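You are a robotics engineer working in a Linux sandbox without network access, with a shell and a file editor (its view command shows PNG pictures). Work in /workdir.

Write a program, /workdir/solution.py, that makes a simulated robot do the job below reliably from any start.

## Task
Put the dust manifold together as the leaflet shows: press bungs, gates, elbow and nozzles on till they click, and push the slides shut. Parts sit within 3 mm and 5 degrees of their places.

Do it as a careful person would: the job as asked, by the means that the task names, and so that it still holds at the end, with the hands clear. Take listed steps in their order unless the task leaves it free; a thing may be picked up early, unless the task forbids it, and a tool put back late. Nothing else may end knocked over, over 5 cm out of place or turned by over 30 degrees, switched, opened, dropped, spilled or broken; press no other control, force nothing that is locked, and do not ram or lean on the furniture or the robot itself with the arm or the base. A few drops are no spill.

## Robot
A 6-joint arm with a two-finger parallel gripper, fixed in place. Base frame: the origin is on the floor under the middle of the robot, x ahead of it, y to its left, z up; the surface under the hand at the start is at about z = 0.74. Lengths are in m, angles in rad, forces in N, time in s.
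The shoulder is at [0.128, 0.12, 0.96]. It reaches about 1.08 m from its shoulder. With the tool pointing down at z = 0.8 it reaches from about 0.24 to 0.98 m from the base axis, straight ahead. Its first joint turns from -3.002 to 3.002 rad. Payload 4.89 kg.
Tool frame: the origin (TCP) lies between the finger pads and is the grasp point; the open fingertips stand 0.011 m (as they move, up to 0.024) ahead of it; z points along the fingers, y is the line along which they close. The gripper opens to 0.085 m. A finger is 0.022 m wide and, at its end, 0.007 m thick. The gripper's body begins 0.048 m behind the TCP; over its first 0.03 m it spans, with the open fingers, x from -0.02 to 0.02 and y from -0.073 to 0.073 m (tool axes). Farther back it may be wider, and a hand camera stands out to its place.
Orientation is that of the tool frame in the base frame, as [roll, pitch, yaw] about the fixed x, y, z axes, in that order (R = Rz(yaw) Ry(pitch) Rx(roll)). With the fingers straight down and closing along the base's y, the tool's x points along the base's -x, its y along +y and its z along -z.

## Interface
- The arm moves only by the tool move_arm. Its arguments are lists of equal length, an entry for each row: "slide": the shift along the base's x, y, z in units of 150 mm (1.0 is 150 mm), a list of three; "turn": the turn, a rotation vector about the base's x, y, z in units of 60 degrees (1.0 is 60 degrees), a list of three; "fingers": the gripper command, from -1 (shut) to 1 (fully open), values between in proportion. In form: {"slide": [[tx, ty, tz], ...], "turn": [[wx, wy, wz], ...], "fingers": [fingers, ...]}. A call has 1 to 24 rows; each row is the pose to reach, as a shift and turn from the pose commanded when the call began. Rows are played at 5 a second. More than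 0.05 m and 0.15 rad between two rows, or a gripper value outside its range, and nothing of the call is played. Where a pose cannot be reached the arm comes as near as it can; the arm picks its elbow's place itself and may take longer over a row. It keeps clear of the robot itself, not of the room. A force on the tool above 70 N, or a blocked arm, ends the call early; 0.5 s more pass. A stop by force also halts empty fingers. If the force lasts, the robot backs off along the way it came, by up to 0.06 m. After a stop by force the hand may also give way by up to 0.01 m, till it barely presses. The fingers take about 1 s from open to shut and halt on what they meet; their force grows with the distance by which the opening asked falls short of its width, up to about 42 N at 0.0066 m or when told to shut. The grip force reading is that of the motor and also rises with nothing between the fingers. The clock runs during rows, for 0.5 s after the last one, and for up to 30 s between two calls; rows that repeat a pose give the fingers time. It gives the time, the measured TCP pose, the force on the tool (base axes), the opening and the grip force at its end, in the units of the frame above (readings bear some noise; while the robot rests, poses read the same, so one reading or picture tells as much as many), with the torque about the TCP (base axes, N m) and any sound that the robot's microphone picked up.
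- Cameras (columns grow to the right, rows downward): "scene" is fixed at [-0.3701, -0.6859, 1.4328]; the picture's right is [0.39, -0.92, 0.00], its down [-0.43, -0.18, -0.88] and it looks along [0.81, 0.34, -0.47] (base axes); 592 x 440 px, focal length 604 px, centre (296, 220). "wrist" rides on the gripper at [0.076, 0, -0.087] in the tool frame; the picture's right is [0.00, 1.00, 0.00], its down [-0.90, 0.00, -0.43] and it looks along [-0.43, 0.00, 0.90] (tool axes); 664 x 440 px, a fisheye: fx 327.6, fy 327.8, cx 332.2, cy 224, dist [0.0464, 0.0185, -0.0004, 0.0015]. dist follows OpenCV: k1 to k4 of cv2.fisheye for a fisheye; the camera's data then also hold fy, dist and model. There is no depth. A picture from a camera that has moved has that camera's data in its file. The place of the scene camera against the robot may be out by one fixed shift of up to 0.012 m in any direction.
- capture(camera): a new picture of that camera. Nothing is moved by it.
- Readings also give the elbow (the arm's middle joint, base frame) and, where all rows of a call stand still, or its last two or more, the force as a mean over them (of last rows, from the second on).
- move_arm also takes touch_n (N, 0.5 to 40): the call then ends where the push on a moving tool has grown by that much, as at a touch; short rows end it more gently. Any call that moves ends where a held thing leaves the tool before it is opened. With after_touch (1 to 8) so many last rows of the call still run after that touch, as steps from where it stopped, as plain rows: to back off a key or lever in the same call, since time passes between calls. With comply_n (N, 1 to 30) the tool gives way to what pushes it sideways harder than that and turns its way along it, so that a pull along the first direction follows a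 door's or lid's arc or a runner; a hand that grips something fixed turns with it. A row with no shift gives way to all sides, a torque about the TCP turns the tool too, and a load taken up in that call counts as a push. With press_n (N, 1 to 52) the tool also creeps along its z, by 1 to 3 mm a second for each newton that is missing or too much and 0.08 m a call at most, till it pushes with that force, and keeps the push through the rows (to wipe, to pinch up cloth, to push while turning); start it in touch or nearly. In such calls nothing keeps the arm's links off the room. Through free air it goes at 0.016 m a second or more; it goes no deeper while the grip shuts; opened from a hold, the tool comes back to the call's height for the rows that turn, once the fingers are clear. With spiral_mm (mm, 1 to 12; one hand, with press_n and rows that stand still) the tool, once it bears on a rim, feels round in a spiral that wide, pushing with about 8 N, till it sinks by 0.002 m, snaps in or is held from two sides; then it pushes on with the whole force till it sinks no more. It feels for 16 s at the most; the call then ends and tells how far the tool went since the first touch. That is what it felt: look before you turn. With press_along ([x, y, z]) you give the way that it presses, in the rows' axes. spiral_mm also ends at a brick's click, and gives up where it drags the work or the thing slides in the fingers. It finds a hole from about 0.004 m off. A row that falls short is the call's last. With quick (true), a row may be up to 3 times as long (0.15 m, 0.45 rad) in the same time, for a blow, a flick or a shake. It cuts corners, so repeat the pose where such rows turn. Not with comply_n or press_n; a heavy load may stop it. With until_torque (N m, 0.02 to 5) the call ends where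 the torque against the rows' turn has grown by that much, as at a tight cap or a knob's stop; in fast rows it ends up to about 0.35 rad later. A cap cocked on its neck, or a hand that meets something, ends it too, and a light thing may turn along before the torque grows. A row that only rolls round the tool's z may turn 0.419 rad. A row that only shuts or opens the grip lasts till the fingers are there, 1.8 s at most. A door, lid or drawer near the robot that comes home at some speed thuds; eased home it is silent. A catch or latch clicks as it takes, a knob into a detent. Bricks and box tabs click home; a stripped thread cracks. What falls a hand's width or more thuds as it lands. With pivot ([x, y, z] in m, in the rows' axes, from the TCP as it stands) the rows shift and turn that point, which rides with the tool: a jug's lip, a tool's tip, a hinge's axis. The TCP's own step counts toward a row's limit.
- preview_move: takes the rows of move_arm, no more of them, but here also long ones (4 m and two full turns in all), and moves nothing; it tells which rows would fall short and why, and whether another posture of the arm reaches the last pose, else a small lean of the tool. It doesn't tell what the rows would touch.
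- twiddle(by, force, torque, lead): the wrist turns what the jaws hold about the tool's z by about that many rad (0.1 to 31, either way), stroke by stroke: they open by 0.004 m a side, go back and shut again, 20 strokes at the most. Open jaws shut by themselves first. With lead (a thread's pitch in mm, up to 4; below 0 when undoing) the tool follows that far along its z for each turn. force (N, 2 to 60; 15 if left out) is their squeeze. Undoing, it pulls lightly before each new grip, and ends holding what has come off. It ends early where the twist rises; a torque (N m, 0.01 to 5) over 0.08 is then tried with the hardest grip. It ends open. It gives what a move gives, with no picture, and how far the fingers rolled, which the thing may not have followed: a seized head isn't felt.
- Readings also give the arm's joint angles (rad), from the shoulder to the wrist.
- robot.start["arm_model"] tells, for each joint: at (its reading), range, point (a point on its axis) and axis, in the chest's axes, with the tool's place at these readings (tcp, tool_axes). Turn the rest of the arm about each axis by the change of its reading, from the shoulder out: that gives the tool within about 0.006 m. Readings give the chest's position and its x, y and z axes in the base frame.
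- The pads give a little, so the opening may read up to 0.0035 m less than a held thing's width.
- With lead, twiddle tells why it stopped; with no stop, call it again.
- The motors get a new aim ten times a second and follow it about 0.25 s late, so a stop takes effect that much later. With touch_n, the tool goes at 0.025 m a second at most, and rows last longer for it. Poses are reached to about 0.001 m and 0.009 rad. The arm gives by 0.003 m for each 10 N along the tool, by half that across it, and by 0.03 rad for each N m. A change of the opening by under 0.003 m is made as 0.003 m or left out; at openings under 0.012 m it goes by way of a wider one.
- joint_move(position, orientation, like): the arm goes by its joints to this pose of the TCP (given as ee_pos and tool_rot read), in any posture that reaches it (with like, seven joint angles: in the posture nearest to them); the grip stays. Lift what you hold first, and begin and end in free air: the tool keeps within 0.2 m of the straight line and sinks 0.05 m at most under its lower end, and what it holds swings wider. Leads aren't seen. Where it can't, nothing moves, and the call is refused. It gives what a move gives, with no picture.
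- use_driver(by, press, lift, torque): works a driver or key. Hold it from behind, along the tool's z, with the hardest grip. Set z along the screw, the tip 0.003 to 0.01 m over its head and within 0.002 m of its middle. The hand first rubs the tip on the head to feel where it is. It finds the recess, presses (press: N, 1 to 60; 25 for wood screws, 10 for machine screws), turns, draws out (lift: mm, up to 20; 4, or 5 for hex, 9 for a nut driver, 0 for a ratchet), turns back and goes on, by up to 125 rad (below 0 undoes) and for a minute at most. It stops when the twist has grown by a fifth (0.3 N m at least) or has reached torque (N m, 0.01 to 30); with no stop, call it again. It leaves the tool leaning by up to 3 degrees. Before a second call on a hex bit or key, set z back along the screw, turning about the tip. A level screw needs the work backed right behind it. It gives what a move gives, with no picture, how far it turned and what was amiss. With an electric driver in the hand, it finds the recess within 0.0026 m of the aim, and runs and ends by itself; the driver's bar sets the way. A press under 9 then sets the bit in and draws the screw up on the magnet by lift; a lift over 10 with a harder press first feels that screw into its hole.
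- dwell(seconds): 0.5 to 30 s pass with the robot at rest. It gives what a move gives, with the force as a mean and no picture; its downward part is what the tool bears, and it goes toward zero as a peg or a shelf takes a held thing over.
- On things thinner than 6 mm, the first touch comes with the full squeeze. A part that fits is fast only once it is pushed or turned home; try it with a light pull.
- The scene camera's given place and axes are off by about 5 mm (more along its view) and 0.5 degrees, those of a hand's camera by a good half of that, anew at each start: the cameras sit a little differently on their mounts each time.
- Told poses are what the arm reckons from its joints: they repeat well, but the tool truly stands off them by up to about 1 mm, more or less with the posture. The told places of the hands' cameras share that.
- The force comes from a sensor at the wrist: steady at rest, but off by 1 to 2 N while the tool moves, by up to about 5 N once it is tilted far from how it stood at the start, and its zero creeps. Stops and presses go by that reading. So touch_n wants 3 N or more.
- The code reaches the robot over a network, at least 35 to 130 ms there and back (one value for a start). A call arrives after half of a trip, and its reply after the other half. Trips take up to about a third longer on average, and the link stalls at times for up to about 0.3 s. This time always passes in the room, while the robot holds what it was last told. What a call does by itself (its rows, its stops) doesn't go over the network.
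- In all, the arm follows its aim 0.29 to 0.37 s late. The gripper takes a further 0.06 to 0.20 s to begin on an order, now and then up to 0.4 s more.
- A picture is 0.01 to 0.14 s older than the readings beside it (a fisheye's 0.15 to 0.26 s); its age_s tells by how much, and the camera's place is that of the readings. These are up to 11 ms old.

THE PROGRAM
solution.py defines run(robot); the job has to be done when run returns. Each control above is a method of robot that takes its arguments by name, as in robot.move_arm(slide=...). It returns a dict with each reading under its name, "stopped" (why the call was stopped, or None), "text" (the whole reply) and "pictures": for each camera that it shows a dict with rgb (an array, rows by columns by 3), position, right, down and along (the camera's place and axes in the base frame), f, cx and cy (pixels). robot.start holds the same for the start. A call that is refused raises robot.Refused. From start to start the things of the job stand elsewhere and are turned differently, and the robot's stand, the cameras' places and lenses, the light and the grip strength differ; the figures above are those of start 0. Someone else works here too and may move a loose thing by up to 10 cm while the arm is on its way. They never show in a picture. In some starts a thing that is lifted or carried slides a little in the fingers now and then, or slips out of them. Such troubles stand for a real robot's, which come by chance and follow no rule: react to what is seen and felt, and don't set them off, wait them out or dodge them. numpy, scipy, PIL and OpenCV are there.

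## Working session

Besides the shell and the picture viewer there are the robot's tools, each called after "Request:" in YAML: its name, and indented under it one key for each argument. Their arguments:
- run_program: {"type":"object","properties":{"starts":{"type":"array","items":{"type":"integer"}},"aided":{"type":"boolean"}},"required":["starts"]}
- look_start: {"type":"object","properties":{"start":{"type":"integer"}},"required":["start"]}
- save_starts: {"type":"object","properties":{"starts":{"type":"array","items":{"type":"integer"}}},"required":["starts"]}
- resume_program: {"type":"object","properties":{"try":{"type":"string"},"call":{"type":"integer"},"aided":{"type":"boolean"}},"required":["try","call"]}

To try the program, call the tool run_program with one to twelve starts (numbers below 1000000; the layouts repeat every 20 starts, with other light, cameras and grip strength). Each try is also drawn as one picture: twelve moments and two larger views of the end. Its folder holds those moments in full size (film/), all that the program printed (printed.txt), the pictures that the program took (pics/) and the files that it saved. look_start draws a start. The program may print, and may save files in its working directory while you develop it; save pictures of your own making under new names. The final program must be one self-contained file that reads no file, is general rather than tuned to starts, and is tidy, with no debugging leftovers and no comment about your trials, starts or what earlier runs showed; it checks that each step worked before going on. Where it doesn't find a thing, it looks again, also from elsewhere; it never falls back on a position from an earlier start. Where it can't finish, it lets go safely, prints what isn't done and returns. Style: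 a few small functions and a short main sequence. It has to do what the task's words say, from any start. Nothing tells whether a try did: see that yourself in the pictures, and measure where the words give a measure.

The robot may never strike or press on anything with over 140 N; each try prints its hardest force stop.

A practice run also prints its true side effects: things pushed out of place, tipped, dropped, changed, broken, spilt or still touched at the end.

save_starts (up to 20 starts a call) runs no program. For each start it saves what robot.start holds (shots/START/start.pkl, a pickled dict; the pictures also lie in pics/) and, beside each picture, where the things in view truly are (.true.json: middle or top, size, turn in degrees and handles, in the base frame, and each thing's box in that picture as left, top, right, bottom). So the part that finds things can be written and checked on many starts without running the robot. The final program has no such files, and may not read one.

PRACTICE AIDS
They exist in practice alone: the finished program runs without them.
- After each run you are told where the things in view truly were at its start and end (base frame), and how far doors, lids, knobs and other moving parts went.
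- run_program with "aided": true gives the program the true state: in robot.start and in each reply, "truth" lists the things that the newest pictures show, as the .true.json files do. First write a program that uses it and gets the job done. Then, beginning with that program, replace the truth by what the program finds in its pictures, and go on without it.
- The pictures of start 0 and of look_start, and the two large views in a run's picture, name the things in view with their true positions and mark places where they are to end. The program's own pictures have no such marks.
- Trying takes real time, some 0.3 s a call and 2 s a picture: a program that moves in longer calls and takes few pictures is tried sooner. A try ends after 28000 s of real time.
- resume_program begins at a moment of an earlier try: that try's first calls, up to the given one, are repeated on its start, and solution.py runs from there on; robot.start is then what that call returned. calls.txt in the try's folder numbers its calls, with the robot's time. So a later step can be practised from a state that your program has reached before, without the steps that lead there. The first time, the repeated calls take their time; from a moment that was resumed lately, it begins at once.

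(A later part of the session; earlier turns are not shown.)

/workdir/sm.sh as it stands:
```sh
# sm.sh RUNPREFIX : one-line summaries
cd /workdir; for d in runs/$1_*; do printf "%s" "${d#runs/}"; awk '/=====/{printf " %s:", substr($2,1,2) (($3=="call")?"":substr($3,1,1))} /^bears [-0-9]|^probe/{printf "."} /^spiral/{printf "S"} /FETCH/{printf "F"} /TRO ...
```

Request:
run_program:
  starts: [40,46,55,64,47,45,48,49,50,51,52,53]

```text
start 40: the program ran to its end; ended at 728 s after 424 calls; force stops 0; side effects: none; picture: runs/026_start40/film.png
truly, at the start (base frame, m): sealing ring middle [0.718, -0.158, 0.763], turned -135.0 degrees; sealing ring middle [0.659, -0.218, 0.763], turned -135.0 degrees; sealing ring middle [0.6, -0.277, 0.763], turned -135.0 degrees; sealing ring middle [0.54, -0.337, 0.763], turned -135.0 degrees; gate slide middle [0.975, -0.119, 0.768], turned -135.0 degrees; gate slide middle [0.901, -0.045, 0.768], turned -135.0 degrees; gate slide middle [0.826, 0.029, 0.768], turned -135.0 degrees; red gate middle [0.852, -0.124, 0.779], turned -135.0 degrees; red hose nozzle middle [0.569, -0.534, 0.789], turned -135.0 degrees; blue gate middle [0.788, -0.06, 0.779], turned -135.0 degrees; blue hose nozzle middle [0.513, -0.477, 0.789], turned -135.0 degrees; yellow gate middle [0.916, -0.187, 0.779], turned -135.0 degrees; yellow hose nozzle middle [0.456, -0.421, 0.789], turned -135.0 degrees; pipe elbow middle [0.493, -0.585, 0.797], turned 135.0 degrees; bung middle [0.424, -0.516, 0.772], turned -135.0 degrees; bung middle [0.371, -0.463, 0.772], turned -135.0 degrees
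truly, at the end (base frame, m): sealing ring middle [0.608, -0.405, 0.813], turned -137.0 degrees; sealing ring middle [0.667, -0.346, 0.813], turned -141.0 degrees; sealing ring middle [0.727, -0.286, 0.813], turned -140.0 degrees; sealing ring middle [0.787, -0.227, 0.813], turned -139.0 degrees; gate slide middle [0.663, -0.341, 0.844], turned -135.0 degrees; gate slide middle [0.782, -0.223, 0.844], turned -135.0 degrees; gate slide middle [0.722, -0.282, 0.844], turned -135.0 degrees; red gate middle [0.787, -0.227, 0.838], turned -135.0 degrees; red hose nozzle middle [0.787, -0.227, 0.874], turned -135.0 degrees; blue gate middle [0.727, -0.286, 0.838], turned -135.0 degrees; blue hose nozzle middle [0.727, -0.286, 0.874], turned -135.0 degrees; yellow gate middle [0.667, -0.346, 0.838], turned -135.0 degrees; yellow hose nozzle middle [0.667, -0.346, 0.874], turned -135.0 degrees; pipe elbow middle [0.602, -0.41, 0.855], turned -135.0 degrees; bung middle [0.737, -0.357, 0.811], turned -135.0 degrees; bung middle [0.797, -0.298, 0.811], turned -135.0 degrees
The manifold is put together.

start 46: the program ran to its end; ended at 1010 s after 559 calls; force stops 0; side effects: none; picture: runs/026_start46/film.png
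truly, at the start (base frame, m): sealing ring middle [0.86, -0.159, 0.763], turned -135.0 degrees; sealing ring middle [0.8, -0.218, 0.763], turned -135.0 degrees; sealing ring middle [0.741, -0.277, 0.763], turned -135.0 degrees; sealing ring middle [0.682, -0.337, 0.763], turned -135.0 degrees; gate slide middle [1.116, -0.119, 0.768], turned -135.0 degrees; gate slide middle [1.042, -0.045, 0.768], turned -135.0 degrees; gate slide middle [0.968, 0.029, 0.768], turned -135.0 degrees; red gate middle [0.993, -0.124, 0.779], turned -135.0 degrees; red hose nozzle middle [0.711, -0.534, 0.789], turned -135.0 degrees; blue gate middle [0.93, -0.06, 0.779], turned -135.0 degrees; blue hose nozzle middle [0.654, -0.477, 0.789], turned -135.0 degrees; yellow gate middle [1.057, -0.188, 0.779], turned -135.0 degrees; yellow hose nozzle middle [0.597, -0.421, 0.789], turned -135.0 degrees; pipe elbow middle [0.634, -0.585, 0.797], turned 135.0 degrees; bung middle [0.566, -0.516, 0.772], turned -135.0 degrees; bung middle [0.513, -0.463, 0.772], turned -135.0 degrees
truly, at the end (base frame, m): sealing ring middle [0.75, -0.405, 0.813], turned -133.0 degrees; sealing ring middle [0.811, -0.345, 0.813], turned -139.0 degrees; sealing ring middle [0.869, -0.286, 0.813], turned -135.0 degrees; sealing ring middle [0.929, -0.226, 0.813], turned -137.0 degrees; gate slide middle [0.806, -0.34, 0.844], turned -135.0 degrees; gate slide middle [0.865, -0.281, 0.844], turned -135.0 degrees; gate slide middle [0.924, -0.222, 0.844], turned -135.0 degrees; red gate middle [0.929, -0.227, 0.838], turned -135.0 degrees; red hose nozzle middle [0.929, -0.227, 0.874], turned -135.0 degrees; blue gate middle [0.87, -0.286, 0.838], turned -135.0 degrees; blue hose nozzle middle [0.87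, -0.286, 0.874], turned -135.0 degrees; yellow gate middle [0.81, -0.345, 0.838], turned -135.0 degrees; yellow hose nozzle middle [0.81, -0.345, 0.874], turned -135.0 degrees; pipe elbow middle [0.745, -0.41, 0.855], turned -135.0 degrees; bung middle [0.88, -0.356, 0.811], turned -135.0 degrees; bung middle [0.94, -0.297, 0.811], turned -135.0 degrees
ring: it is not where it was seen
blue gate: it has moved
The manifold is put together.

start 55: the program ran to its end; ended at 854 s after 489 calls; force stops 0; side effects: none; picture: runs/026_start55/film.png
truly, at the start (base frame, m): sealing ring middle [0.86, -0.088, 0.763], turned -135.0 degrees; sealing ring middle [0.8, -0.147, 0.763], turned -135.0 degrees; sealing ring middle [0.741, -0.206, 0.763], turned -135.0 degrees; sealing ring middle [0.682, -0.266, 0.763], turned -135.0 degrees; gate slide middle [1.116, -0.048, 0.768], turned -135.0 degrees; gate slide middle [1.042, 0.026, 0.768], turned -135.0 degrees; gate slide middle [0.968, 0.1, 0.768], turned -135.0 degrees; red gate middle [0.993, -0.053, 0.779], turned -135.0 degrees; red hose nozzle middle [0.711, -0.463, 0.789], turned -135.0 degrees; blue gate middle [0.93, 0.011, 0.779], turned -135.0 degrees; blue hose nozzle middle [0.654, -0.407, 0.789], turned -135.0 degrees; yellow gate middle [1.057, -0.117, 0.779], turned -135.0 degrees; yellow hose nozzle middle [0.598, -0.35, 0.789], turned -135.0 degrees; pipe elbow middle [0.634, -0.514, 0.797], turned 135.0 degrees; bung middle [0.566, -0.445, 0.772], turned -135.0 degrees; bung middle [0.513, -0.392, 0.772], turned -135.0 degrees
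truly, at the end (base frame, m): sealing ring middle [0.749, -0.335, 0.813], turned -132.0 degrees; sealing ring middle [0.809, -0.276, 0.813], turned -132.0 degrees; sealing ring middle [0.869, -0.217, 0.813], turned -131.0 degrees; sealing ring middle [0.928, -0.157, 0.813], turned -135.0 degrees; gate slide middle [0.805, -0.271, 0.844], turned -135.0 degrees; gate slide middle [0.864, -0.212, 0.844], turned -135.0 degrees; gate slide middle [0.923, -0.152, 0.844], turned -135.0 degrees; red gate middle [0.928, -0.157, 0.838], turned -135.0 degrees; red hose nozzle middle [0.928, -0.157, 0.874], turned -135.0 degrees; blue gate middle [0.868, -0.216, 0.838], turned -135.0 degrees; blue hose nozzle middle [0.868, -0.216, 0.874], turned -135.0 degrees; yellow gate middle [0.809, -0.276, 0.838], turned -135.0 degrees; yellow hose nozzle middle [0.809, -0.276, 0.874], turned -135.0 degrees; pipe elbow middle [0.744, -0.34, 0.855], turned -135.0 degrees; bung middle [0.879, -0.286, 0.811], turned -134.0 degrees; bung middle [0.938, -0.227, 0.811], turned -135.0 degrees
yellow gate: the fingers missed it
The manifold is put together.

start 64: the program ran to its end; ended at 878 s after 487 calls; force stops 0; side effects: none; picture: runs/026_start64/film.png
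truly, at the start (base frame, m): sealing ring middle [0.86, -0.159, 0.763], turned -135.0 degrees; sealing ring middle [0.8, -0.218, 0.763], turned -135.0 degrees; sealing ring middle [0.741, -0.277, 0.763], turned -135.0 degrees; sealing ring middle [0.682, -0.337, 0.763], turned -135.0 degrees; gate slide middle [1.116, -0.119, 0.768], turned -135.0 degrees; gate slide middle [1.042, -0.045, 0.768], turned -135.0 degrees; gate slide middle [0.968, 0.029, 0.768], turned -135.0 degrees; red gate middle [0.993, -0.124, 0.779], turned -135.0 degrees; red hose nozzle middle [0.711, -0.534, 0.789], turned -135.0 degrees; blue gate middle [0.93, -0.06, 0.779], turned -135.0 degrees; blue hose nozzle middle [0.654, -0.477, 0.789], turned -135.0 degrees; yellow gate middle [1.057, -0.188, 0.779], turned -135.0 degrees; yellow hose nozzle middle [0.597, -0.421, 0.789], turned -135.0 degrees; pipe elbow middle [0.634, -0.585, 0.797], turned 135.0 degrees; bung middle [0.566, -0.516, 0.772], turned -135.0 degrees; bung middle [0.513, -0.463, 0.772], turned -135.0 degrees
truly, at the end (base frame, m): sealing ring middle [0.75, -0.406, 0.813], turned -136.0 degrees; sealing ring middle [0.809, -0.346, 0.813], turned -136.0 degrees; sealing ring middle [0.869, -0.287, 0.813], turned -138.0 degrees; sealing ring middle [0.928, -0.227, 0.813], turned -138.0 degrees; gate slide middle [0.805, -0.341, 0.844], turned -135.0 degrees; gate slide middle [0.864, -0.282, 0.844], turned -135.0 degrees; gate slide middle [0.924, -0.222, 0.844], turned -135.0 degrees; red gate middle [0.929, -0.227, 0.838], turned -135.0 degrees; red hose nozzle middle [0.929, -0.227, 0.874], turned -135.0 degrees; blue gate middle [0.869, -0.286, 0.838], turned -135.0 degrees; blue hose nozzle middle [0.869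, -0.286, 0.874], turned -135.0 degrees; yellow gate middle [0.81, -0.346, 0.838], turned -135.0 degrees; yellow hose nozzle middle [0.81, -0.346, 0.874], turned -135.0 degrees; pipe elbow middle [0.745, -0.41, 0.855], turned -135.0 degrees; bung middle [0.88, -0.356, 0.811], turned -135.0 degrees; bung middle [0.939, -0.297, 0.811], turned -135.0 degrees
The manifold is put together.

start 47: the program ran to its end; ended at 783 s after 446 calls; force stops 0; side effects: none; picture: runs/026_start47/film.png
truly, at the start (base frame, m): sealing ring middle [0.754, -0.194, 0.763], turned -135.0 degrees; sealing ring middle [0.694, -0.253, 0.763], turned -135.0 degrees; sealing ring middle [0.635, -0.313, 0.763], turned -135.0 degrees; sealing ring middle [0.576, -0.372, 0.763], turned -135.0 degrees; gate slide middle [1.01, -0.155, 0.768], turned -135.0 degrees; gate slide middle [0.936, -0.08, 0.768], turned -135.0 degrees; gate slide middle [0.862, -0.006, 0.768], turned -135.0 degrees; red gate middle [0.887, -0.159, 0.779], turned -135.0 degrees; red hose nozzle middle [0.605, -0.569, 0.789], turned -135.0 degrees; blue gate middle [0.824, -0.095, 0.779], turned -135.0 degrees; blue hose nozzle middle [0.548, -0.513, 0.789], turned -135.0 degrees; yellow gate middle [0.951, -0.223, 0.779], turned -135.0 degrees; yellow hose nozzle middle [0.491, -0.456, 0.789], turned -135.0 degrees; pipe elbow middle [0.528, -0.62, 0.797], turned 135.0 degrees; bung middle [0.46, -0.552, 0.772], turned -135.0 degrees; bung middle [0.407, -0.499, 0.772], turned -135.0 degrees
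truly, at the end (base frame, m): sealing ring middle [0.644, -0.44, 0.813], turned -139.0 degrees; sealing ring middle [0.703, -0.381, 0.813], turned -140.0 degrees; sealing ring middle [0.763, -0.322, 0.813], turned -139.0 degrees; sealing ring middle [0.822, -0.262, 0.813], turned -133.0 degrees; gate slide middle [0.699, -0.376, 0.844], turned -135.0 degrees; gate slide middle [0.758, -0.317, 0.844], turned -135.0 degrees; gate slide middle [0.818, -0.258, 0.844], turned -135.0 degrees; red gate middle [0.822, -0.262, 0.838], turned -135.0 degrees; red hose nozzle middle [0.822, -0.262, 0.874], turned -135.0 degrees; blue gate middle [0.763, -0.322, 0.838], turned -135.0 degrees; blue hose nozzle middle [0.763, -0.322, 0.874], turned -135.0 degrees; yellow gate middle [0.703, -0.381, 0.838], turned -135.0 degrees; yellow hose nozzle middle [0.703, -0.381, 0.874], turned -135.0 degrees; pipe elbow middle [0.638, -0.446, 0.855], turned -135.0 degrees; bung middle [0.773, -0.392, 0.811], turned -135.0 degrees; bung middle [0.833, -0.332, 0.811], turned -124.0 degrees
ring: the arm stopped in row 5: the held thing left the tool; the commanded pose is now the measured one
The manifold is put together.

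start 45: the program ran to its end; ended at 694 s after 414 calls; force stops 0; side effects: none; picture: runs/026_start45/film.png
truly, at the start (base frame, m): sealing ring middle [0.683, -0.123, 0.763], turned -135.0 degrees; sealing ring middle [0.624, -0.182, 0.763], turned -135.0 degrees; sealing ring middle [0.564, -0.242, 0.763], turned -135.0 degrees; sealing ring middle [0.505, -0.301, 0.763], turned -135.0 degrees; gate slide middle [0.939, -0.084, 0.768], turned -135.0 degrees; gate slide middle [0.865, -0.01, 0.768], turned -135.0 degrees; gate slide middle [0.791, 0.065, 0.768], turned -135.0 degrees; red gate middle [0.817, -0.088, 0.779], turned -135.0 degrees; red hose nozzle middle [0.534, -0.499, 0.789], turned -135.0 degrees; blue gate middle [0.753, -0.025, 0.779], turned -135.0 degrees; blue hose nozzle middle [0.477, -0.442, 0.789], turned -135.0 degrees; yellow gate middle [0.88, -0.152, 0.779], turned -135.0 degrees; yellow hose nozzle middle [0.421, -0.385, 0.789], turned -135.0 degrees; pipe elbow middle [0.458, -0.55, 0.797], turned 135.0 degrees; bung middle [0.389, -0.481, 0.772], turned -135.0 degrees; bung middle [0.336, -0.428, 0.772], turned -135.0 degrees
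truly, at the end (base frame, m): sealing ring middle [0.573, -0.37, 0.813], turned -136.0 degrees; sealing ring middle [0.632, -0.31, 0.813], turned -141.0 degrees; sealing ring middle [0.692, -0.251, 0.813], turned -130.0 degrees; sealing ring middle [0.751, -0.191, 0.813], turned -135.0 degrees; gate slide middle [0.628, -0.305, 0.844], turned -135.0 degrees; gate slide middle [0.688, -0.246, 0.844], turned -135.0 degrees; gate slide middle [0.747, -0.187, 0.844], turned -135.0 degrees; red gate middle [0.752, -0.191, 0.838], turned -135.0 degrees; red hose nozzle middle [0.752, -0.191, 0.874], turned -135.0 degrees; blue gate middle [0.692, -0.251, 0.838], turned -135.0 degrees; blue hose nozzle middle [0.692, -0.251, 0.874], turned -135.0 degrees; yellow gate middle [0.633, -0.31, 0.838], turned -135.0 degrees; yellow hose nozzle middle [0.633, -0.31, 0.874], turned -136.0 degrees; pipe elbow middle [0.568, -0.375, 0.855], turned -135.0 degrees; bung middle [0.703, -0.321, 0.811], turned -135.0 degrees; bung middle [0.762, -0.261, 0.811], turned -135.0 degrees
The manifold is put together.

start 48: the program ran to its end; ended at 736 s after 441 calls; force stops 0; side effects: none; picture: runs/026_start48/film.png
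truly, at the start (base frame, m): sealing ring middle [0.718, -0.158, 0.763], turned -135.0 degrees; sealing ring middle [0.659, -0.218, 0.763], turned -135.0 degrees; sealing ring middle [0.6, -0.277, 0.763], turned -135.0 degrees; sealing ring middle [0.54, -0.337, 0.763], turned -135.0 degrees; gate slide middle [0.901, -0.045, 0.768], turned -135.0 degrees; gate slide middle [0.826, 0.029, 0.768], turned -135.0 degrees; red gate middle [0.852, -0.124, 0.779], turned -135.0 degrees; red hose nozzle middle [0.569, -0.534, 0.789], turned -135.0 degrees; blue gate middle [0.788, -0.06, 0.779], turned -135.0 degrees; blue hose nozzle middle [0.513, -0.477, 0.789], turned -135.0 degrees; yellow gate middle [0.916, -0.187, 0.779], turned -135.0 degrees; yellow hose nozzle middle [0.456, -0.421, 0.789], turned -135.0 degrees; pipe elbow middle [0.493, -0.585, 0.797], turned 135.0 degrees; bung middle [0.424, -0.516, 0.772], turned -135.0 degrees; bung middle [0.371, -0.463, 0.772], turned -135.0 degrees; oak drawer pull middle [0.117, -0.739, 0.754], turned 42.0 degrees
truly, at the end (base frame, m): sealing ring middle [0.61, -0.405, 0.813], turned -136.0 degrees; sealing ring middle [0.668, -0.346, 0.813], turned -137.0 degrees; sealing ring middle [0.727, -0.285, 0.813], turned -138.0 degrees; sealing ring middle [0.786, -0.226, 0.813], turned -139.0 degrees; gate slide middle [0.663, -0.341, 0.844], turned -135.0 degrees; gate slide middle [0.723, -0.281, 0.844], turned -135.0 degrees; gate slide middle [0.782, -0.221, 0.844], turned -135.0 degrees; red gate middle [0.786, -0.226, 0.838], turned -135.0 degrees; red hose nozzle middle [0.786, -0.226, 0.874], turned -135.0 degrees; blue gate middle [0.727, -0.286, 0.838], turned -135.0 degrees; blue hose nozzle middle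 [0.727, -0.286, 0.874], turned -134.0 degrees; yellow gate middle [0.668, -0.345, 0.838], turned -135.0 degrees; yellow hose nozzle middle [0.668, -0.345, 0.874], turned -135.0 degrees; pipe elbow middle [0.604, -0.41, 0.855], turned -136.0 degrees; bung middle [0.738, -0.355, 0.811], turned -135.0 degrees; bung middle [0.797, -0.296, 0.811], turned -134.0 degrees
The manifold is put together.

start 49: the program ran to its end; ended at 597 s after 335 calls; force stops 0; side effects: none; picture: runs/026_start49/film.png
truly, at the start (base frame, m): sealing ring middle [0.824, -0.053, 0.763], turned -135.0 degrees; sealing ring middle [0.765, -0.112, 0.763], turned -135.0 degrees; sealing ring middle [0.706, -0.171, 0.763], turned -135.0 degrees; sealing ring middle [0.646, -0.231, 0.763], turned -135.0 degrees; gate slide middle [1.081, -0.013, 0.768], turned -135.0 degrees; gate slide middle [1.007, 0.061, 0.768], turned -135.0 degrees; gate slide middle [0.932, 0.135, 0.768], turned -135.0 degrees; red gate middle [0.958, -0.018, 0.779], turned -135.0 degrees; red hose nozzle middle [0.675, -0.428, 0.789], turned -135.0 degrees; blue gate middle [0.894, 0.046, 0.779], turned -135.0 degrees; blue hose nozzle middle [0.619, -0.371, 0.789], turned -135.0 degrees; yellow gate middle [1.022, -0.082, 0.779], turned -135.0 degrees; yellow hose nozzle middle [0.562, -0.315, 0.789], turned -135.0 degrees; pipe elbow middle [0.599, -0.479, 0.797], turned 135.0 degrees; bung middle [0.53, -0.41, 0.772], turned -135.0 degrees; bung middle [0.477, -0.357, 0.772], turned -135.0 degrees
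truly, at the end (base frame, m): sealing ring middle [0.714, -0.298, 0.813], turned -138.0 degrees; sealing ring middle [0.774, -0.238, 0.813], turned -139.0 degrees; sealing ring middle [0.833, -0.179, 0.813], turned -140.0 degrees; sealing ring middle [0.893, -0.12, 0.813], turned -140.0 degrees; gate slide middle [1.081, -0.013, 0.768], turned -135.0 degrees; gate slide middle [1.007, 0.061, 0.768], turned -135.0 degrees; gate slide middle [0.932, 0.135, 0.768], turned -135.0 degrees; red gate middle [0.915, -0.026, 0.779], turned -134.0 degrees; red hose nozzle middle [0.675, -0.428, 0.789], turned -135.0 degrees; blue gate middle [0.894, 0.045, 0.779], turned -135.0 degrees; blue hose nozzle middle [0.619, -0.371, 0.789], turned -135.0 degrees; yellow gate middle [1.022, -0.082, 0.779], turned -135.0 degrees; yellow hose nozzle middle [0.562, -0.315, 0.789], turned -135.0 degrees; pipe elbow middle [0.599, -0.479, 0.797], turned 135.0 degrees; bung middle [0.844, -0.25, 0.811], turned -133.0 degrees; bung middle [0.903, -0.19, 0.811], turned -135.0 degrees
red gate: it has moved
red gate: the fingers met something on the way down
red gate: the fingers met something on the way down
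red gate: the fingers met something on the way down
red gate: the fingers met something on the way down
red gate: the fingers met something on the way down
red gate: the fingers met something on the way down
red gate: the fingers met something on the way down
red gate: the fingers met something on the way down
red gate: the fingers met something on the way down
Not fitted: red gate, blue gate, yellow gate, elbow, slide, slide, slide, red nozzle, blue nozzle, yellow nozzle

start 50: the program ran to its end; ended at 729 s after 425 calls; force stops 0; side effects: none; picture: runs/026_start50/film.png
truly, at the start (base frame, m): sealing ring middle [0.683, -0.123, 0.763], turned -135.0 degrees; sealing ring middle [0.624, -0.182, 0.763], turned -135.0 degrees; sealing ring middle [0.564, -0.242, 0.763], turned -135.0 degrees; sealing ring middle [0.505, -0.301, 0.763], turned -135.0 degrees; gate slide middle [0.939, -0.084, 0.768], turned -135.0 degrees; gate slide middle [0.865, -0.01, 0.768], turned -135.0 degrees; gate slide middle [0.791, 0.065, 0.768], turned -135.0 degrees; red gate middle [0.817, -0.088, 0.779], turned -135.0 degrees; red hose nozzle middle [0.534, -0.499, 0.789], turned -135.0 degrees; blue gate middle [0.753, -0.025, 0.779], turned -135.0 degrees; blue hose nozzle middle [0.477, -0.442, 0.789], turned -135.0 degrees; yellow gate middle [0.88, -0.152, 0.779], turned -135.0 degrees; yellow hose nozzle middle [0.421, -0.385, 0.789], turned -135.0 degrees; pipe elbow middle [0.458, -0.55, 0.797], turned 135.0 degrees; bung middle [0.389, -0.481, 0.772], turned -135.0 degrees; bung middle [0.336, -0.428, 0.772], turned -135.0 degrees
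truly, at the end (base frame, m): sealing ring middle [0.573, -0.37, 0.813], turned -139.0 degrees; sealing ring middle [0.633, -0.31, 0.813], turned -136.0 degrees; sealing ring middle [0.752, -0.19, 0.813], turned -137.0 degrees; gate slide middle [0.628, -0.305, 0.844], turned -135.0 degrees; gate slide middle [0.688, -0.245, 0.844], turned -135.0 degrees; gate slide middle [0.747, -0.186, 0.844], turned -135.0 degrees; red gate middle [0.751, -0.191, 0.838], turned -135.0 degrees; red hose nozzle middle [0.751, -0.191, 0.874], turned -135.0 degrees; blue gate middle [0.692, -0.25, 0.838], turned -135.0 degrees; blue hose nozzle middle [0.692, -0.25, 0.874], turned -135.0 degrees; yellow gate middle [0.633, -0.31, 0.838], turned -135.0 degrees; yellow hose nozzle middle [0.633, -0.31, 0.874], turned -135.0 degrees; pipe elbow middle [0.568, -0.375, 0.855], turned -135.0 degrees; bung middle [0.703, -0.32, 0.811], turned -135.0 degrees; bung middle [0.762, -0.26, 0.811], turned -135.0 degrees; manifold box middle [0.68, -0.297, 0.795], turned -135.0 degrees
The manifold is put together.

start 51: the program ran to its end; ended at 743 s after 438 calls; force stops 0; side effects: none; picture: runs/026_start51/film.png
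truly, at the start (base frame, m): sealing ring middle [0.789, -0.158, 0.763], turned -135.0 degrees; sealing ring middle [0.73, -0.218, 0.763], turned -135.0 degrees; sealing ring middle [0.67, -0.277, 0.763], turned -135.0 degrees; sealing ring middle [0.611, -0.337, 0.763], turned -135.0 degrees; gate slide middle [1.045, -0.119, 0.768], turned -135.0 degrees; gate slide middle [0.971, -0.045, 0.768], turned -135.0 degrees; gate slide middle [0.897, 0.029, 0.768], turned -135.0 degrees; red gate middle [0.923, -0.124, 0.779], turned -135.0 degrees; red hose nozzle middle [0.64, -0.534, 0.789], turned -135.0 degrees; blue gate middle [0.859, -0.06, 0.779], turned -135.0 degrees; blue hose nozzle middle [0.583, -0.477, 0.789], turned -135.0 degrees; yellow gate middle [0.986, -0.187, 0.779], turned -135.0 degrees; yellow hose nozzle middle [0.527, -0.421, 0.789], turned -135.0 degrees; pipe elbow middle [0.564, -0.585, 0.797], turned 135.0 degrees; bung middle [0.495, -0.516, 0.772], turned -135.0 degrees; bung middle [0.442, -0.463, 0.772], turned -135.0 degrees
truly, at the end (base frame, m): sealing ring middle [0.68, -0.405, 0.813], turned -139.0 degrees; sealing ring middle [0.74, -0.345, 0.813], turned -135.0 degrees; sealing ring middle [0.858, -0.227, 0.813], turned -135.0 degrees; gate slide middle [0.735, -0.34, 0.844], turned -135.0 degrees; gate slide middle [0.795, -0.281, 0.844], turned -135.0 degrees; gate slide middle [0.854, -0.222, 0.844], turned -135.0 degrees; red gate middle [0.858, -0.226, 0.838], turned -135.0 degrees; red hose nozzle middle [0.858, -0.226, 0.874], turned -135.0 degrees; blue gate middle [0.799, -0.286, 0.838], turned -135.0 degrees; blue hose nozzle middle [0.799, -0.286, 0.874], turned -135.0 degrees; yellow gate middle [0.74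, -0.345, 0.838], turned -135.0 degrees; yellow hose nozzle middle [0.74, -0.345, 0.874], turned -135.0 degrees; pipe elbow middle [0.675, -0.41, 0.855], turned -135.0 degrees; bung middle [0.81, -0.356, 0.811], turned -135.0 degrees; bung middle [0.869, -0.296, 0.811], turned -135.0 degrees; manifold box middle [0.786, -0.332, 0.795], turned -135.0 degrees
The manifold is put together.

start 52: the program ran to its end; ended at 810 s after 445 calls; force stops 0; side effects: none; picture: runs/026_start52/film.png
truly, at the start (base frame, m): sealing ring middle [0.718, -0.088, 0.763], turned -135.0 degrees; sealing ring middle [0.659, -0.147, 0.763], turned -135.0 degrees; sealing ring middle [0.6, -0.206, 0.763], turned -135.0 degrees; sealing ring middle [0.54, -0.266, 0.763], turned -135.0 degrees; gate slide middle [0.975, -0.048, 0.768], turned -135.0 degrees; gate slide middle [0.901, 0.026, 0.768], turned -135.0 degrees; gate slide middle [0.826, 0.1, 0.768], turned -135.0 degrees; red gate middle [0.852, -0.053, 0.779], turned -135.0 degrees; red hose nozzle middle [0.569, -0.463, 0.789], turned -135.0 degrees; blue gate middle [0.788, 0.011, 0.779], turned -135.0 degrees; blue hose nozzle middle [0.513, -0.407, 0.789], turned -135.0 degrees; yellow gate middle [0.916, -0.117, 0.779], turned -135.0 degrees; yellow hose nozzle middle [0.456, -0.35, 0.789], turned -135.0 degrees; pipe elbow middle [0.493, -0.514, 0.797], turned 135.0 degrees; bung middle [0.424, -0.445, 0.772], turned -135.0 degrees; bung middle [0.371, -0.392, 0.772], turned -135.0 degrees
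truly, at the end (base frame, m): sealing ring middle [0.608, -0.334, 0.813], turned -138.0 degrees; sealing ring middle [0.668, -0.275, 0.813], turned -136.0 degrees; sealing ring middle [0.787, -0.156, 0.813], turned -137.0 degrees; gate slide middle [0.663, -0.27, 0.844], turned -135.0 degrees; gate slide middle [0.723, -0.211, 0.844], turned -135.0 degrees; gate slide middle [0.782, -0.152, 0.844], turned -135.0 degrees; red gate middle [0.787, -0.156, 0.838], turned -135.0 degrees; red hose nozzle middle [0.787, -0.156, 0.874], turned -135.0 degrees; blue gate middle [0.728, -0.216, 0.838], turned -135.0 degrees; blue hose nozzle middle [0.728, -0.216, 0.874], turned -134.0 degrees; yellow gate middle [0.668, -0.275, 0.838], turned -135.0 degrees; yellow hose nozzle middle [0.668, -0.275, 0.874], turned -135.0 degrees; pipe elbow middle [0.603, -0.34, 0.855], turned -135.0 degrees; bung middle [0.738, -0.286, 0.811], turned -135.0 degrees; bung middle [0.798, -0.226, 0.811], turned -127.0 degrees; manifold box middle [0.715, -0.262, 0.795], turned -135.0 degrees
bung: it has moved
ring: the arm stopped in row 5: the held thing left the tool; the commanded pose is now the measured one
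The manifold is put together.

start 53: the program ran to its end; ended at 887 s after 509 calls; force stops 0; side effects: none; picture: runs/026_start53/film.png
truly, at the start (base frame, m): sealing ring middle [0.648, -0.088, 0.763], turned -135.0 degrees; sealing ring middle [0.588, -0.147, 0.763], turned -135.0 degrees; sealing ring middle [0.529, -0.206, 0.763], turned -135.0 degrees; sealing ring middle [0.47, -0.266, 0.763], turned -135.0 degrees; gate slide middle [0.904, -0.048, 0.768], turned -135.0 degrees; gate slide middle [0.83, 0.026, 0.768], turned -135.0 degrees; gate slide middle [0.756, 0.1, 0.768], turned -135.0 degrees; red gate middle [0.781, -0.053, 0.779], turned -135.0 degrees; red hose nozzle middle [0.499, -0.463, 0.789], turned -135.0 degrees; blue gate middle [0.718, 0.011, 0.779], turned -135.0 degrees; blue hose nozzle middle [0.442, -0.407, 0.789], turned -135.0 degrees; yellow gate middle [0.845, -0.117, 0.779], turned -135.0 degrees; yellow hose nozzle middle [0.385, -0.35, 0.789], turned -135.0 degrees; pipe elbow middle [0.422, -0.514, 0.797], turned 135.0 degrees; bung middle [0.354, -0.445, 0.772], turned -135.0 degrees; bung middle [0.301, -0.392, 0.772], turned -135.0 degrees
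truly, at the end (base frame, m): sealing ring middle [0.538, -0.334, 0.813], turned -136.0 degrees; sealing ring middle [0.597, -0.275, 0.813], turned -136.0 degrees; sealing ring middle [0.657, -0.215, 0.813], turned -140.0 degrees; sealing ring middle [0.716, -0.155, 0.813], turned -139.0 degrees; gate slide middle [0.592, -0.27, 0.844], turned -135.0 degrees; gate slide middle [0.652, -0.211, 0.844], turned -135.0 degrees; gate slide middle [0.711, -0.151, 0.844], turned -135.0 degrees; red gate middle [0.716, -0.156, 0.838], turned -135.0 degrees; red hose nozzle middle [0.716, -0.156, 0.874], turned -137.0 degrees; blue gate middle [0.656, -0.215, 0.838], turned -135.0 degrees; blue hose nozzle middle [0.656, -0.215, 0.874], turned -135.0 degrees; yellow gate middle [0.597, -0.275, 0.838], turned -135.0 degrees; yellow hose nozzle middle [0.597, -0.275, 0.874], turned -139.0 degrees; pipe elbow middle [0.532, -0.339, 0.855], turned -135.0 degrees; bung middle [0.667, -0.285, 0.811], turned -135.0 degrees; bung middle [0.726, -0.226, 0.811], turned -135.0 degrees
slide: the arm stopped in row 7: the held thing left the tool; the commanded pose is now the measured one
slide: it has moved
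red nozzle: it does not enter its seat
The manifold is put together.
```

```bash
cd /workdir && sh sm.sh 026 && grep -v '^   #' runs/026_start49/log.txt | sed -n '/===== red gate/,$p' | head -60
```

```text
026_start40 bu:.S bu:.S ri:. ri:... ri:... ri:... reg:. blg:. yeg:. el:. sl:.p-1.2(0.71) sl:.p0.1(0.6) sl:.p0.4(0.58) ren:. bln:... yen:.
026_start45 bu:. bu:. ri:. ri:. ri:. ri:. reg:. blg:. yeg:. el:. sl:.p-0.2(0.6) sl:.p-0.1(0.73) sl:.p0.0(0.62) ren:... bln:... yen:.
026_start46 bu:. bu:. ri:T. ri:.(0.46)(0.51)D ri:. ri:. reg:. blg:TF. yeg:F. el:. sl:.p0.0(0.53) sl:F.p-0.1(0.69) sl:F.p0.3(0.58) ren:. bln:. yen:.
026_start47 bu:. bu:. ri:T. ri:. ri:. ri:. reg:. blg:. yeg:. el:. sl:.p0.3(0.6) sl:.p0.6(0.62) sl:F.p1.0(0.62) ren:. bln:. yen:.
026_start48 bu:.S bu:. ri:. ri:. ri:. ri:. reg:. blg:. yeg:. el:.S sl:.p-0.1(0.62) sl:..p0.0(0.56) sl:.p0.4(0.58) ren:. bln:. yen:..
026_start49 bu:. bu:.S ri:. ri:. ri:..(0.5)(0.51)D ri:. reg:TFTFTFTFTFTFTFTFTFT
026_start50 bu:.S bu:. ri:. ri:. ri:...... ri:. reg:. blg:. yeg:. el:. sl:.p0.6(0.73) sl:.p1.0(0.64) sl:.p0.7 ren:... bln:... yen:.
026_start51 bu:. bu:.S ri:. ri:. ri:. ri:. reg:. blg:. yeg:. el:.(0.72) sl:.p-0.3 sl:.p-0.6(0.6) sl:F.p-0.7(0.6) ren:. bln:......... yen:.
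026_start52 bu:T.S bu:. ri:T. ri:. ri:. ri:. reg:. blg:. yeg:. el:. sl:.p0.0(0.49) sl:..p0.4(0.69) sl:.p0.5(0.67) ren:. bln:. yen:.
026_start53 bu:.S bu:.S ri:. ri:. ri:. ri:. reg:. blg:. yeg:. el:. sl:.p0.0(0.53) sl:T.p-0.3(0.53) sl:T.p-0.2(0.56) ren:...........T.. bln:. yen:.......
026_start55 bu:. bu:.S ri:. ri:. ri:. ri:. reg:. blg:. yeg:FT. el:. sl:.....p-1.7(0.6) sl:F.p-0.9(0.62) sl:F.......p-1.0(0.58) ren:. bln:. yen:.
026_start64 bu:. bu:. ri:. ri:...(0.46)(0.47)D ri:. ri:. reg:. blg:. yeg:F. el:.(0.72) sl:.p0.7(0.62) sl:F.p0.5(0.58) sl:F....p0.3(0.58) ren:. bln:... yen:...
===== red gate call 174 manifold [804.6 -209.8 809.3 | -0.0 -0.0 -135.2]
find red gate [('0.97', '[-244.6 -27.0 -50.0 | 0.0 0.0 -0.2]'), ('0.98', '[-244.2 -26.6 -50.0 | 0.0 0.0 0.2]')]
hover red gate ['[-244.5 -27.1 -50.0 | 0.0 0.0 -0.1]']
grasp 0 room 22 over 30 
near [-244.3 -26.5 -50.0 | 0.0 0.0 -0.3] 0.14
TROUBLE it has moved
find red gate []
find red gate [('0.91', '[-207.7 -52.2 -50.0 | 0.0 0.0 1.6]'), ('0.87', '[-206.8 -52.3 -50.0 | 0.0 0.0 1.5]')]
hover red gate ['[-207.9 -51.7 -50.0 | 0.0 0.0 1.2]']
grasp 90 room -2 over 35 FETCH
near [-208.0 -52.6 -50.0 | 0.0 0.0 1.2] 0.95
TROUBLE the fingers met something on the way down
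find red gate []
find red gate [('0.92', '[-207.8 -52.1 -50.0 | 0.0 0.0 1.2]'), ('0.85', '[-207.2 -51.7 -50.0 | 0.0 0.0 1.4]')]
hover red gate ['[-207.7 -52.2 -50.0 | 0.0 0.0 1.4]']
grasp -90 room -3 over 35 FETCH
near [-208.4 -52.2 -50.0 | 0.0 0.0 1.4] 0.95
TROUBLE the fingers met something on the way down
find red gate []
find red gate [('0.94', '[-207.6 -51.8 -50.0 | 0.0 0.0 1.2]'), ('0.86', '[-207.2 -51.5 -50.0 | 0.0 0.0 1.3]')]
hover red gate ['[-207.8 -52.2 -50.0 | 0.0 0.0 1.0]']
grasp 90 room -3 over 35 FETCH
near [-207.9 -52.8 -50.0 | 0.0 0.0 1.3] 0.95
TROUBLE the fingers met something on the way down
find red gate []
find red gate [('0.89', '[-207.7 -52.3 -50.0 | 0.0 0.0 1.1]'), ('0.83', '[-207.0 -51.7 -50.0 | 0.0 0.0 1.3]')]
hover red gate ['[-207.7 -51.9 -50.0 | 0.0 0.0 1.1]']
grasp -90 room -3 over 35 FETCH
near [-208.1 -52.2 -50.0 | 0.0 0.0 1.4] 0.97
TROUBLE the fingers met something on the way down
find red gate []
find red gate [('0.95', '[-207.5 -51.9 -50.0 | 0.0 0.0 1.2]'), ('0.83', '[-207.4 -51.7 -50.0 | 0.0 0.0 1.3]')]
hover red gate ['[-207.6 -52.1 -50.0 | 0.0 0.0 1.1]']
grasp 90 room -3 over 35 FETCH
near [-207.7 -52.8 -50.0 | 0.0 0.0 1.4] 0.97
TROUBLE the fingers met something on the way down
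find red gate []
find red gate [('0.91', '[-207.6 -52.3 -50.0 | 0.0 0.0 1.0]'), ('0.89', '[-207.0 -51.6 -50.0 | 0.0 0.0 1.5]')]
hover red gate ['[-207.6 -52.0 -50.0 | 0.0 0.0 1.2]']
grasp -90 room -3 over 35 FETCH
near [-208.1 -52.2 -50.0 | 0.0 0.0 1.3] 0.97
TROUBLE the fingers met something on the way down
find red gate []
find red gate [('0.94', '[-207.6 -52.1 -50.0 | 0.0 0.0 1.4]'), ('0.84', '[-207.3 -51.7 -50.0 | 0.0 0.0 1.6]')]
hover red gate ['[-207.7 -51.9 -50.0 | 0.0 0.0 1.1]']
grasp -90 room -3 over 35 FETCH
near [-207.9 -52.3 -50.0 | 0.0 0.0 1.4] 0.99
TROUBLE the fingers met something on the way down
find red gate []
find red gate [('0.90', '[-207.7 -52.0 -50.0 | 0.0 0.0 1.2]'), ('0.87', '[-207.3 -51.5 -50.0 | 0.0 0.0 1.1]')]
hover red gate ['[-207.7 -51.7 -50.0 | 0.0 0.0 1.0]']
grasp -90 room -3 over 35 FETCH
near [-207.9 -52.2 -50.0 | 0.0 0.0 1.5] 0.97
TROUBLE the fingers met something on the way down
find red gate []
find red gate [('0.95', '[-207.7 -51.8 -50.0 | 0.0 0.0 1.4]'), ('0.87', '[-207.4 -51.4 -50.0 | 0.0 0.0 1.4]')]
hover red gate ['[-207.6 -52.1 -50.0 | 0.0 0.0 0.9]']
grasp -90 room -3 over 35 FETCH
near [-208.4 -52.4 -50.0 | 0.0 0.0 1.2] 0.93
TROUBLE the fingers met something on the way down
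```

View /workdir/runs/026_start49/film.png

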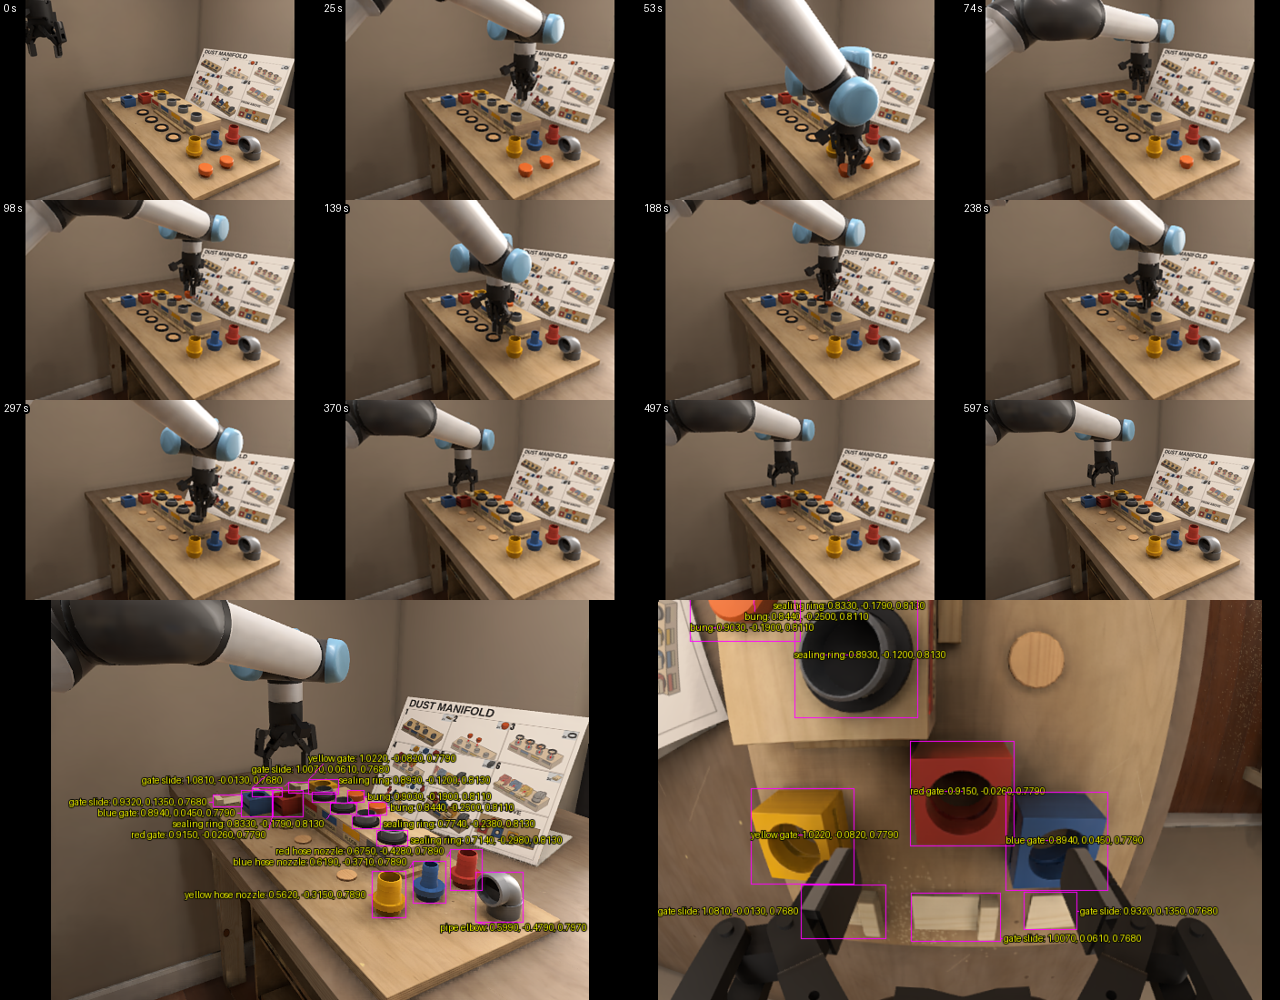

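```bash
cd /workdir && grep -v '^   #' runs/026_start46/log.txt | sed -n '/===== ring/,/TROUBLE/p' | head -30; echo ......; sed -n '/===== yellow gate/,/===== elbow/p' runs/026_start55/log.txt | cut -c1-170 | head -70
```

```text
===== ring call 67 manifold [839.5 -315.9 810.2 | -0.0 -0.0 -135.1]
find ring [('1.00', '[41.0 -95.8 -50.0 | 0.0 0.0 -0.0]'), ('1.00', '[-126.6 -96.0 -50.0 | 0.0 0.0 -0.0]'), ('0.98', '[-42.7 -95.8 -50.0 | 0.0 0.0 -0.0]')]
hover ring []
find ring []
find ring [('1.00', '[40.8 -95.6 -50.0 | 0.0 0.0 -0.0]'), ('0.99', '[-42.8 -95.7 -50.0 | 0.0 0.0 -0.0]'), ('0.99', '[-126.6 -95.8 -50.0 | 0.0 0.0 -0.0]')]
hover ring []
find ring []
find ring [('1.00', '[40.8 -95.6 -50.0 | 0.0 0.0 -0.0]'), ('1.00', '[-126.4 -95.8 -50.0 | 0.0 0.0 -0.0]'), ('0.99', '[-42.7 -95.7 -50.0 | 0.0 0.0 -0.0]')]
hover ring []
find ring []
find ring [('1.00', '[40.9 -95.6 -50.0 | 0.0 0.0 -0.0]'), ('1.00', '[-126.5 -95.6 -50.0 | 0.0 0.0 -0.0]'), ('0.99', '[-42.6 -95.6 -50.0 | 0.0 0.0 -0.0]')]
hover ring []
find ring []
find ring [('1.00', '[-126.7 -96.1 -50.0 | 0.0 0.0 -0.0]'), ('1.00', '[40.6 -95.9 -50.0 | 0.0 0.0 -0.0]'), ('0.98', '[-43.0 -96.0 -50.0 | 0.0 0.0 -0.0]')]
hover ring []
find ring []
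find ring [('1.00', '[41.3 -95.7 -50.0 | 0.0 0.0 -0.0]'), ('1.00', '[-126.3 -95.8 -50.0 | 0.0 0.0 -0.0]'), ('0.99', '[-42.5 -95.8 -50.0 | 0.0 0.0 -0.0]')]
hover ring []
find ring []
find ring [('1.00', '[-126.5 -95.9 -50.0 | 0.0 0.0 -0.0]'), ('1.00', '[41.1 -95.7 -50.0 | 0.0 0.0 -0.0]'), ('0.98', '[-42.6 -95.8 -50.0 | 0.0 0.0 -0.0]')]
TROUBLE it is not where it was seen
===== ring call 154 manifold [840.2 -316.0 810.2 | -0.0 -0.0 -135.1]
find ring [('1.00', '[-126.0 -96.6 -50.0 | 0.0 0.0 -0.0]'), ('1.00', '[41.5 -96.5 -50.0 | 0.0 0.0 -0.0]'), ('0.99', '[-42.2 -96.6 -50.0 | 0.0 0.0 -0.0]')]
hover ring ['[42.8 -96.4 -50.0 | 0.0 0.0 -0.0]']
grasp 0 room 32 over 25 
near [42.5 -96.2 -50.0 | 0.0 0.0 -0.0] 1.0
held [-1.0 0.5 0.4 | -0.1 0.0 -0.0] 0.9
seat [-0.1 -0.0 0.0 | 0.0 0.0 -0.0] 1.0
held [-0.2 -0.0 0.0 | -0.1 0.0 0.0] 0.92
bears 0 0 [-0.0 0.1 17.4 | -0.2 -0.1 -0.0]
......
===== yellow gate call 210 manifold [838.7 -244.6 808.5 | -0.0 -0.0 -134.7]
find yellow gate [('0.99', '[-245.3 64.9 -50.0 | 0.0 0.0 0.1]'), ('0.99', '[-245.2 62.9 -50.0 | 0.0 0.0 0.4]')]
   #211 t352 n7 [1048.6 -107.   891.3] off [-0.2  0.5 -0.1] F [-2.  -0.4  0.6] w84.8/85 g0 s803    
   #212 pic 49
hover yellow gate ['[-245.2 65.7 -50.0 | 0.0 0.0 -0.2]']
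grasp 0 room 10 over 35 FETCH
   #213 t356 n2 [1050.  -108.6  891.1] off [ 0.2 -0.2 -0.4] F [-1.9 -0.1  0.4] w84.8/85 g0 s799    
   #214 t357 n4 [1049.7 -108.7  838. ] off [-0.1 -0.2 -0.1] F [-1.8  0.4  0.8] w76.0/76 g0 s795    
   #215 pic 50
near [-245.3 65.9 -50.0 | 0.0 0.0 -0.2] 0.92
   #216 t359 n4 [1049.7 -108.8  838.2] off [-0.3 -0.3  0.1] F [-1.8  0.2  0.7] w76.0/76 g0 s795    
   #217 t362 n9 [1050.1 -108.8  803.4] off [ 0.1 -0.2  0.3] F [-1.2 -0.1  0.6] w76.0/76 g0 s795 {'touch_n': 4}   
   #218 t364 n3 [1050.1 -108.8  803.3] off [ 0.1 -0.2  0.2] F [-1.4  0.   0.6] w0.0/0 g21 s795    
TROUBLE the fingers missed it
   #219 pic 51
   #220 t366 n3 [1050.1 -108.8  803.2] off [ 0.1 -0.2  0.1] F [-1.4  0.   0.5] w12.0/12 g0 s795    
   #221 t368 n5 [1050.3 -108.8  892. ] off [ 0.2 -0.2  0.4] F [-1.7  0.1 -0.6] w12.0/12 g0 s799    
find yellow gate []
   #222 t369 n1 [1050.1 -108.9  906.1] off [ 0.  -0.2 -0.3] F [-1.5  0.5  0. ] w12.0/12 g0 s800    
   #223 t371 n6 [ 963.6  -10.3 1000.8] off [ 0.   0.1 -0. ] F [-0.4 -0.1  0.3] w85.1/85 g0 s803    
   #224 pic 52
   #225 t373 n9 [ 803.1 -209.5 1001.2] off [-0.  -0.1 -0.2] F [-0.1 -0.3  0. ] w85.1/85 g0 s718    
   #226 pic 53
   #227 t376 n9 [ 605.9 -408.9 1001.4] off [-0.2 -0.4 -0.1] F [-0.1  0.2 -0.3] w85.1/85 g0 s635    
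   #228 pic 54
find yellow gate [('0.97', '[-232.7 -17.2 -50.0 | 0.0 0.0 -2.7]'), ('0.90', '[-231.8 -18.1 -50.0 | 0.0 0.0 -2.5]')]
   #229 t381 n16 [986.5 -63.3 891.4] off [-0.1  1.  -0.1] F [-1.1 -0.3  0.4] w85.1/85 g0 s803    
   #230 pic 55
hover yellow gate ['[-233.1 -15.9 -50.0 | 0.0 0.0 -2.2]']
grasp 0 room 3 over 30 
   #231 t384 n2 [988.9 -65.6 891.7] off [-0.1 -0.4  0.2] F [-0.9  0.2  0.4] w85.1/85 g0 s802    
   #232 t386 n4 [988.9 -65.5 831.8] off [-0.1 -0.2  0.1] F [-0.5 -0.2  0.8] w68.5/68 g0 s797    
   #233 pic 56
near [-232.9 -15.8 -50.0 | 0.0 0.0 -2.4] 0.98
   #234 t387 n4 [988.9 -65.6 831.8] off [-0.1 -0.2  0.1] F [-0.5  0.   0.9] w68.5/68 g0 s797    
   #235 t390 n8 [989.  -65.4 802. ] off [ 0. -0.  0.] F [-0.5  0.   0.6] w68.5/68 g0 s794 {'touch_n': 4}   
   #236 t391 n3 [989.  -65.4 802.3] off [ 0.  -0.   0.3] F [-0.6 -0.1  0.8] w56.0/0 g34 s794    
   #237 t393 n6 [989.  -65.2 908.1] off [ 0.   0.2 -0.2] F [-0.9  0.2 -0.4] w56.0/0 g35 s805    
   #238 t396 n11 [ 777.9 -342.1  908.1] off [ 0.2 -0.3 -0.2] F [0.3 0.1 0. ] w56.0/0 g36 s710    
   #239 pic 57
held [-1.0 -0.1 0.1 | 0.4 0.0 0.2] 0.94
seat [0.4 -0.1 0.0 | 0.0 0.0 -0.0] 1.0
   #240 t398 n4 [ 806.  -272.5  908.6] off [0.1 0.6 0.2] F [-1.1  0.  -0.1] w56.0/0 g35 s668    
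   #241 t400 n3 [ 806.  -273.   886.5] off [ 0.1  0.2 -0.1] F [-0.7  0.7  0.8] w56.0/0 g35 s663    
   #242 pic 58
held [0.2 0.3 -0.3 | -0.1 0.0 0.1] 0.93
   #243 t401 n3 [ 806.1 -272.5  879.6] off [0.4 0.3 0.8] F [-0.2 -0.3  0.4] w56.0/0 g35 s661    
   #244 t402 n2 [ 806.1 -272.5  879.5] off [0.4 0.3 0.7] F [-0.5 -0.1  0.2] w56.0/0 g35 s661    
   #245 t406 n13 [ 806.1 -272.9  861.8] off [ 0.4 -0.1  0. ] F [-0.6 -0.1  1.5] w56.0/0 g35 s658 {'touch_n': 6}  row 13: the force on the tool changed b 
bears 0 0 [-0.2 0.4 1.0 | 0.1 -0.0 0.0]
   #246 t407 n7 [ 806.1 -272.9  861.8] off [ 0.4 -0.1  0. ] F [-0.5 -0.4  1.8] w56.0/0 g34 s657 {'touch_n': 16}  row 7: the force on the tool changed by 
pressed 16 [-0.2 0.6 1.0 | 0.3 -0.0 0.0] 
   #247 t410 n9 [ 806.2 -272.9  860.3] off [ 0.5 -0.1  0. ] F [ 0.  -0.3  1.7] w56.0/0 g34 s656 {'touch_n': 22} snap row 8: the force on the tool changed by 
pressed 22 [-0.3 0.7 -0.5 | 0.5 -0.0 0.0] snap
   #248 t411 n3 [ 806.2 -273.   860.3] off [ 0.5 -0.2  0. ] F [-0.6  0.   1. ] w68.0/68 g0 s658    
   #249 t412 n2 [ 805.4 -273.4  891.4] off [-0.3 -0.4 -0.1] F [-0.6  0.1  0. ] w68.0/68 g0 s663    
   #250 t414 n3 [ 839.5 -304.9  939.5] off [-0.3  0.4 -0.2] F [-0.3 -0.4  0.5] w84.8/85 g0 s759    
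   #251 pic 59
check [0.0 0.2 0.0 | 0.0 0.0 0.2] 0.99
===== elbow call 251 manifold [838.4 -244.8 808.5 | -0.0 -0.0 -134.7]
```

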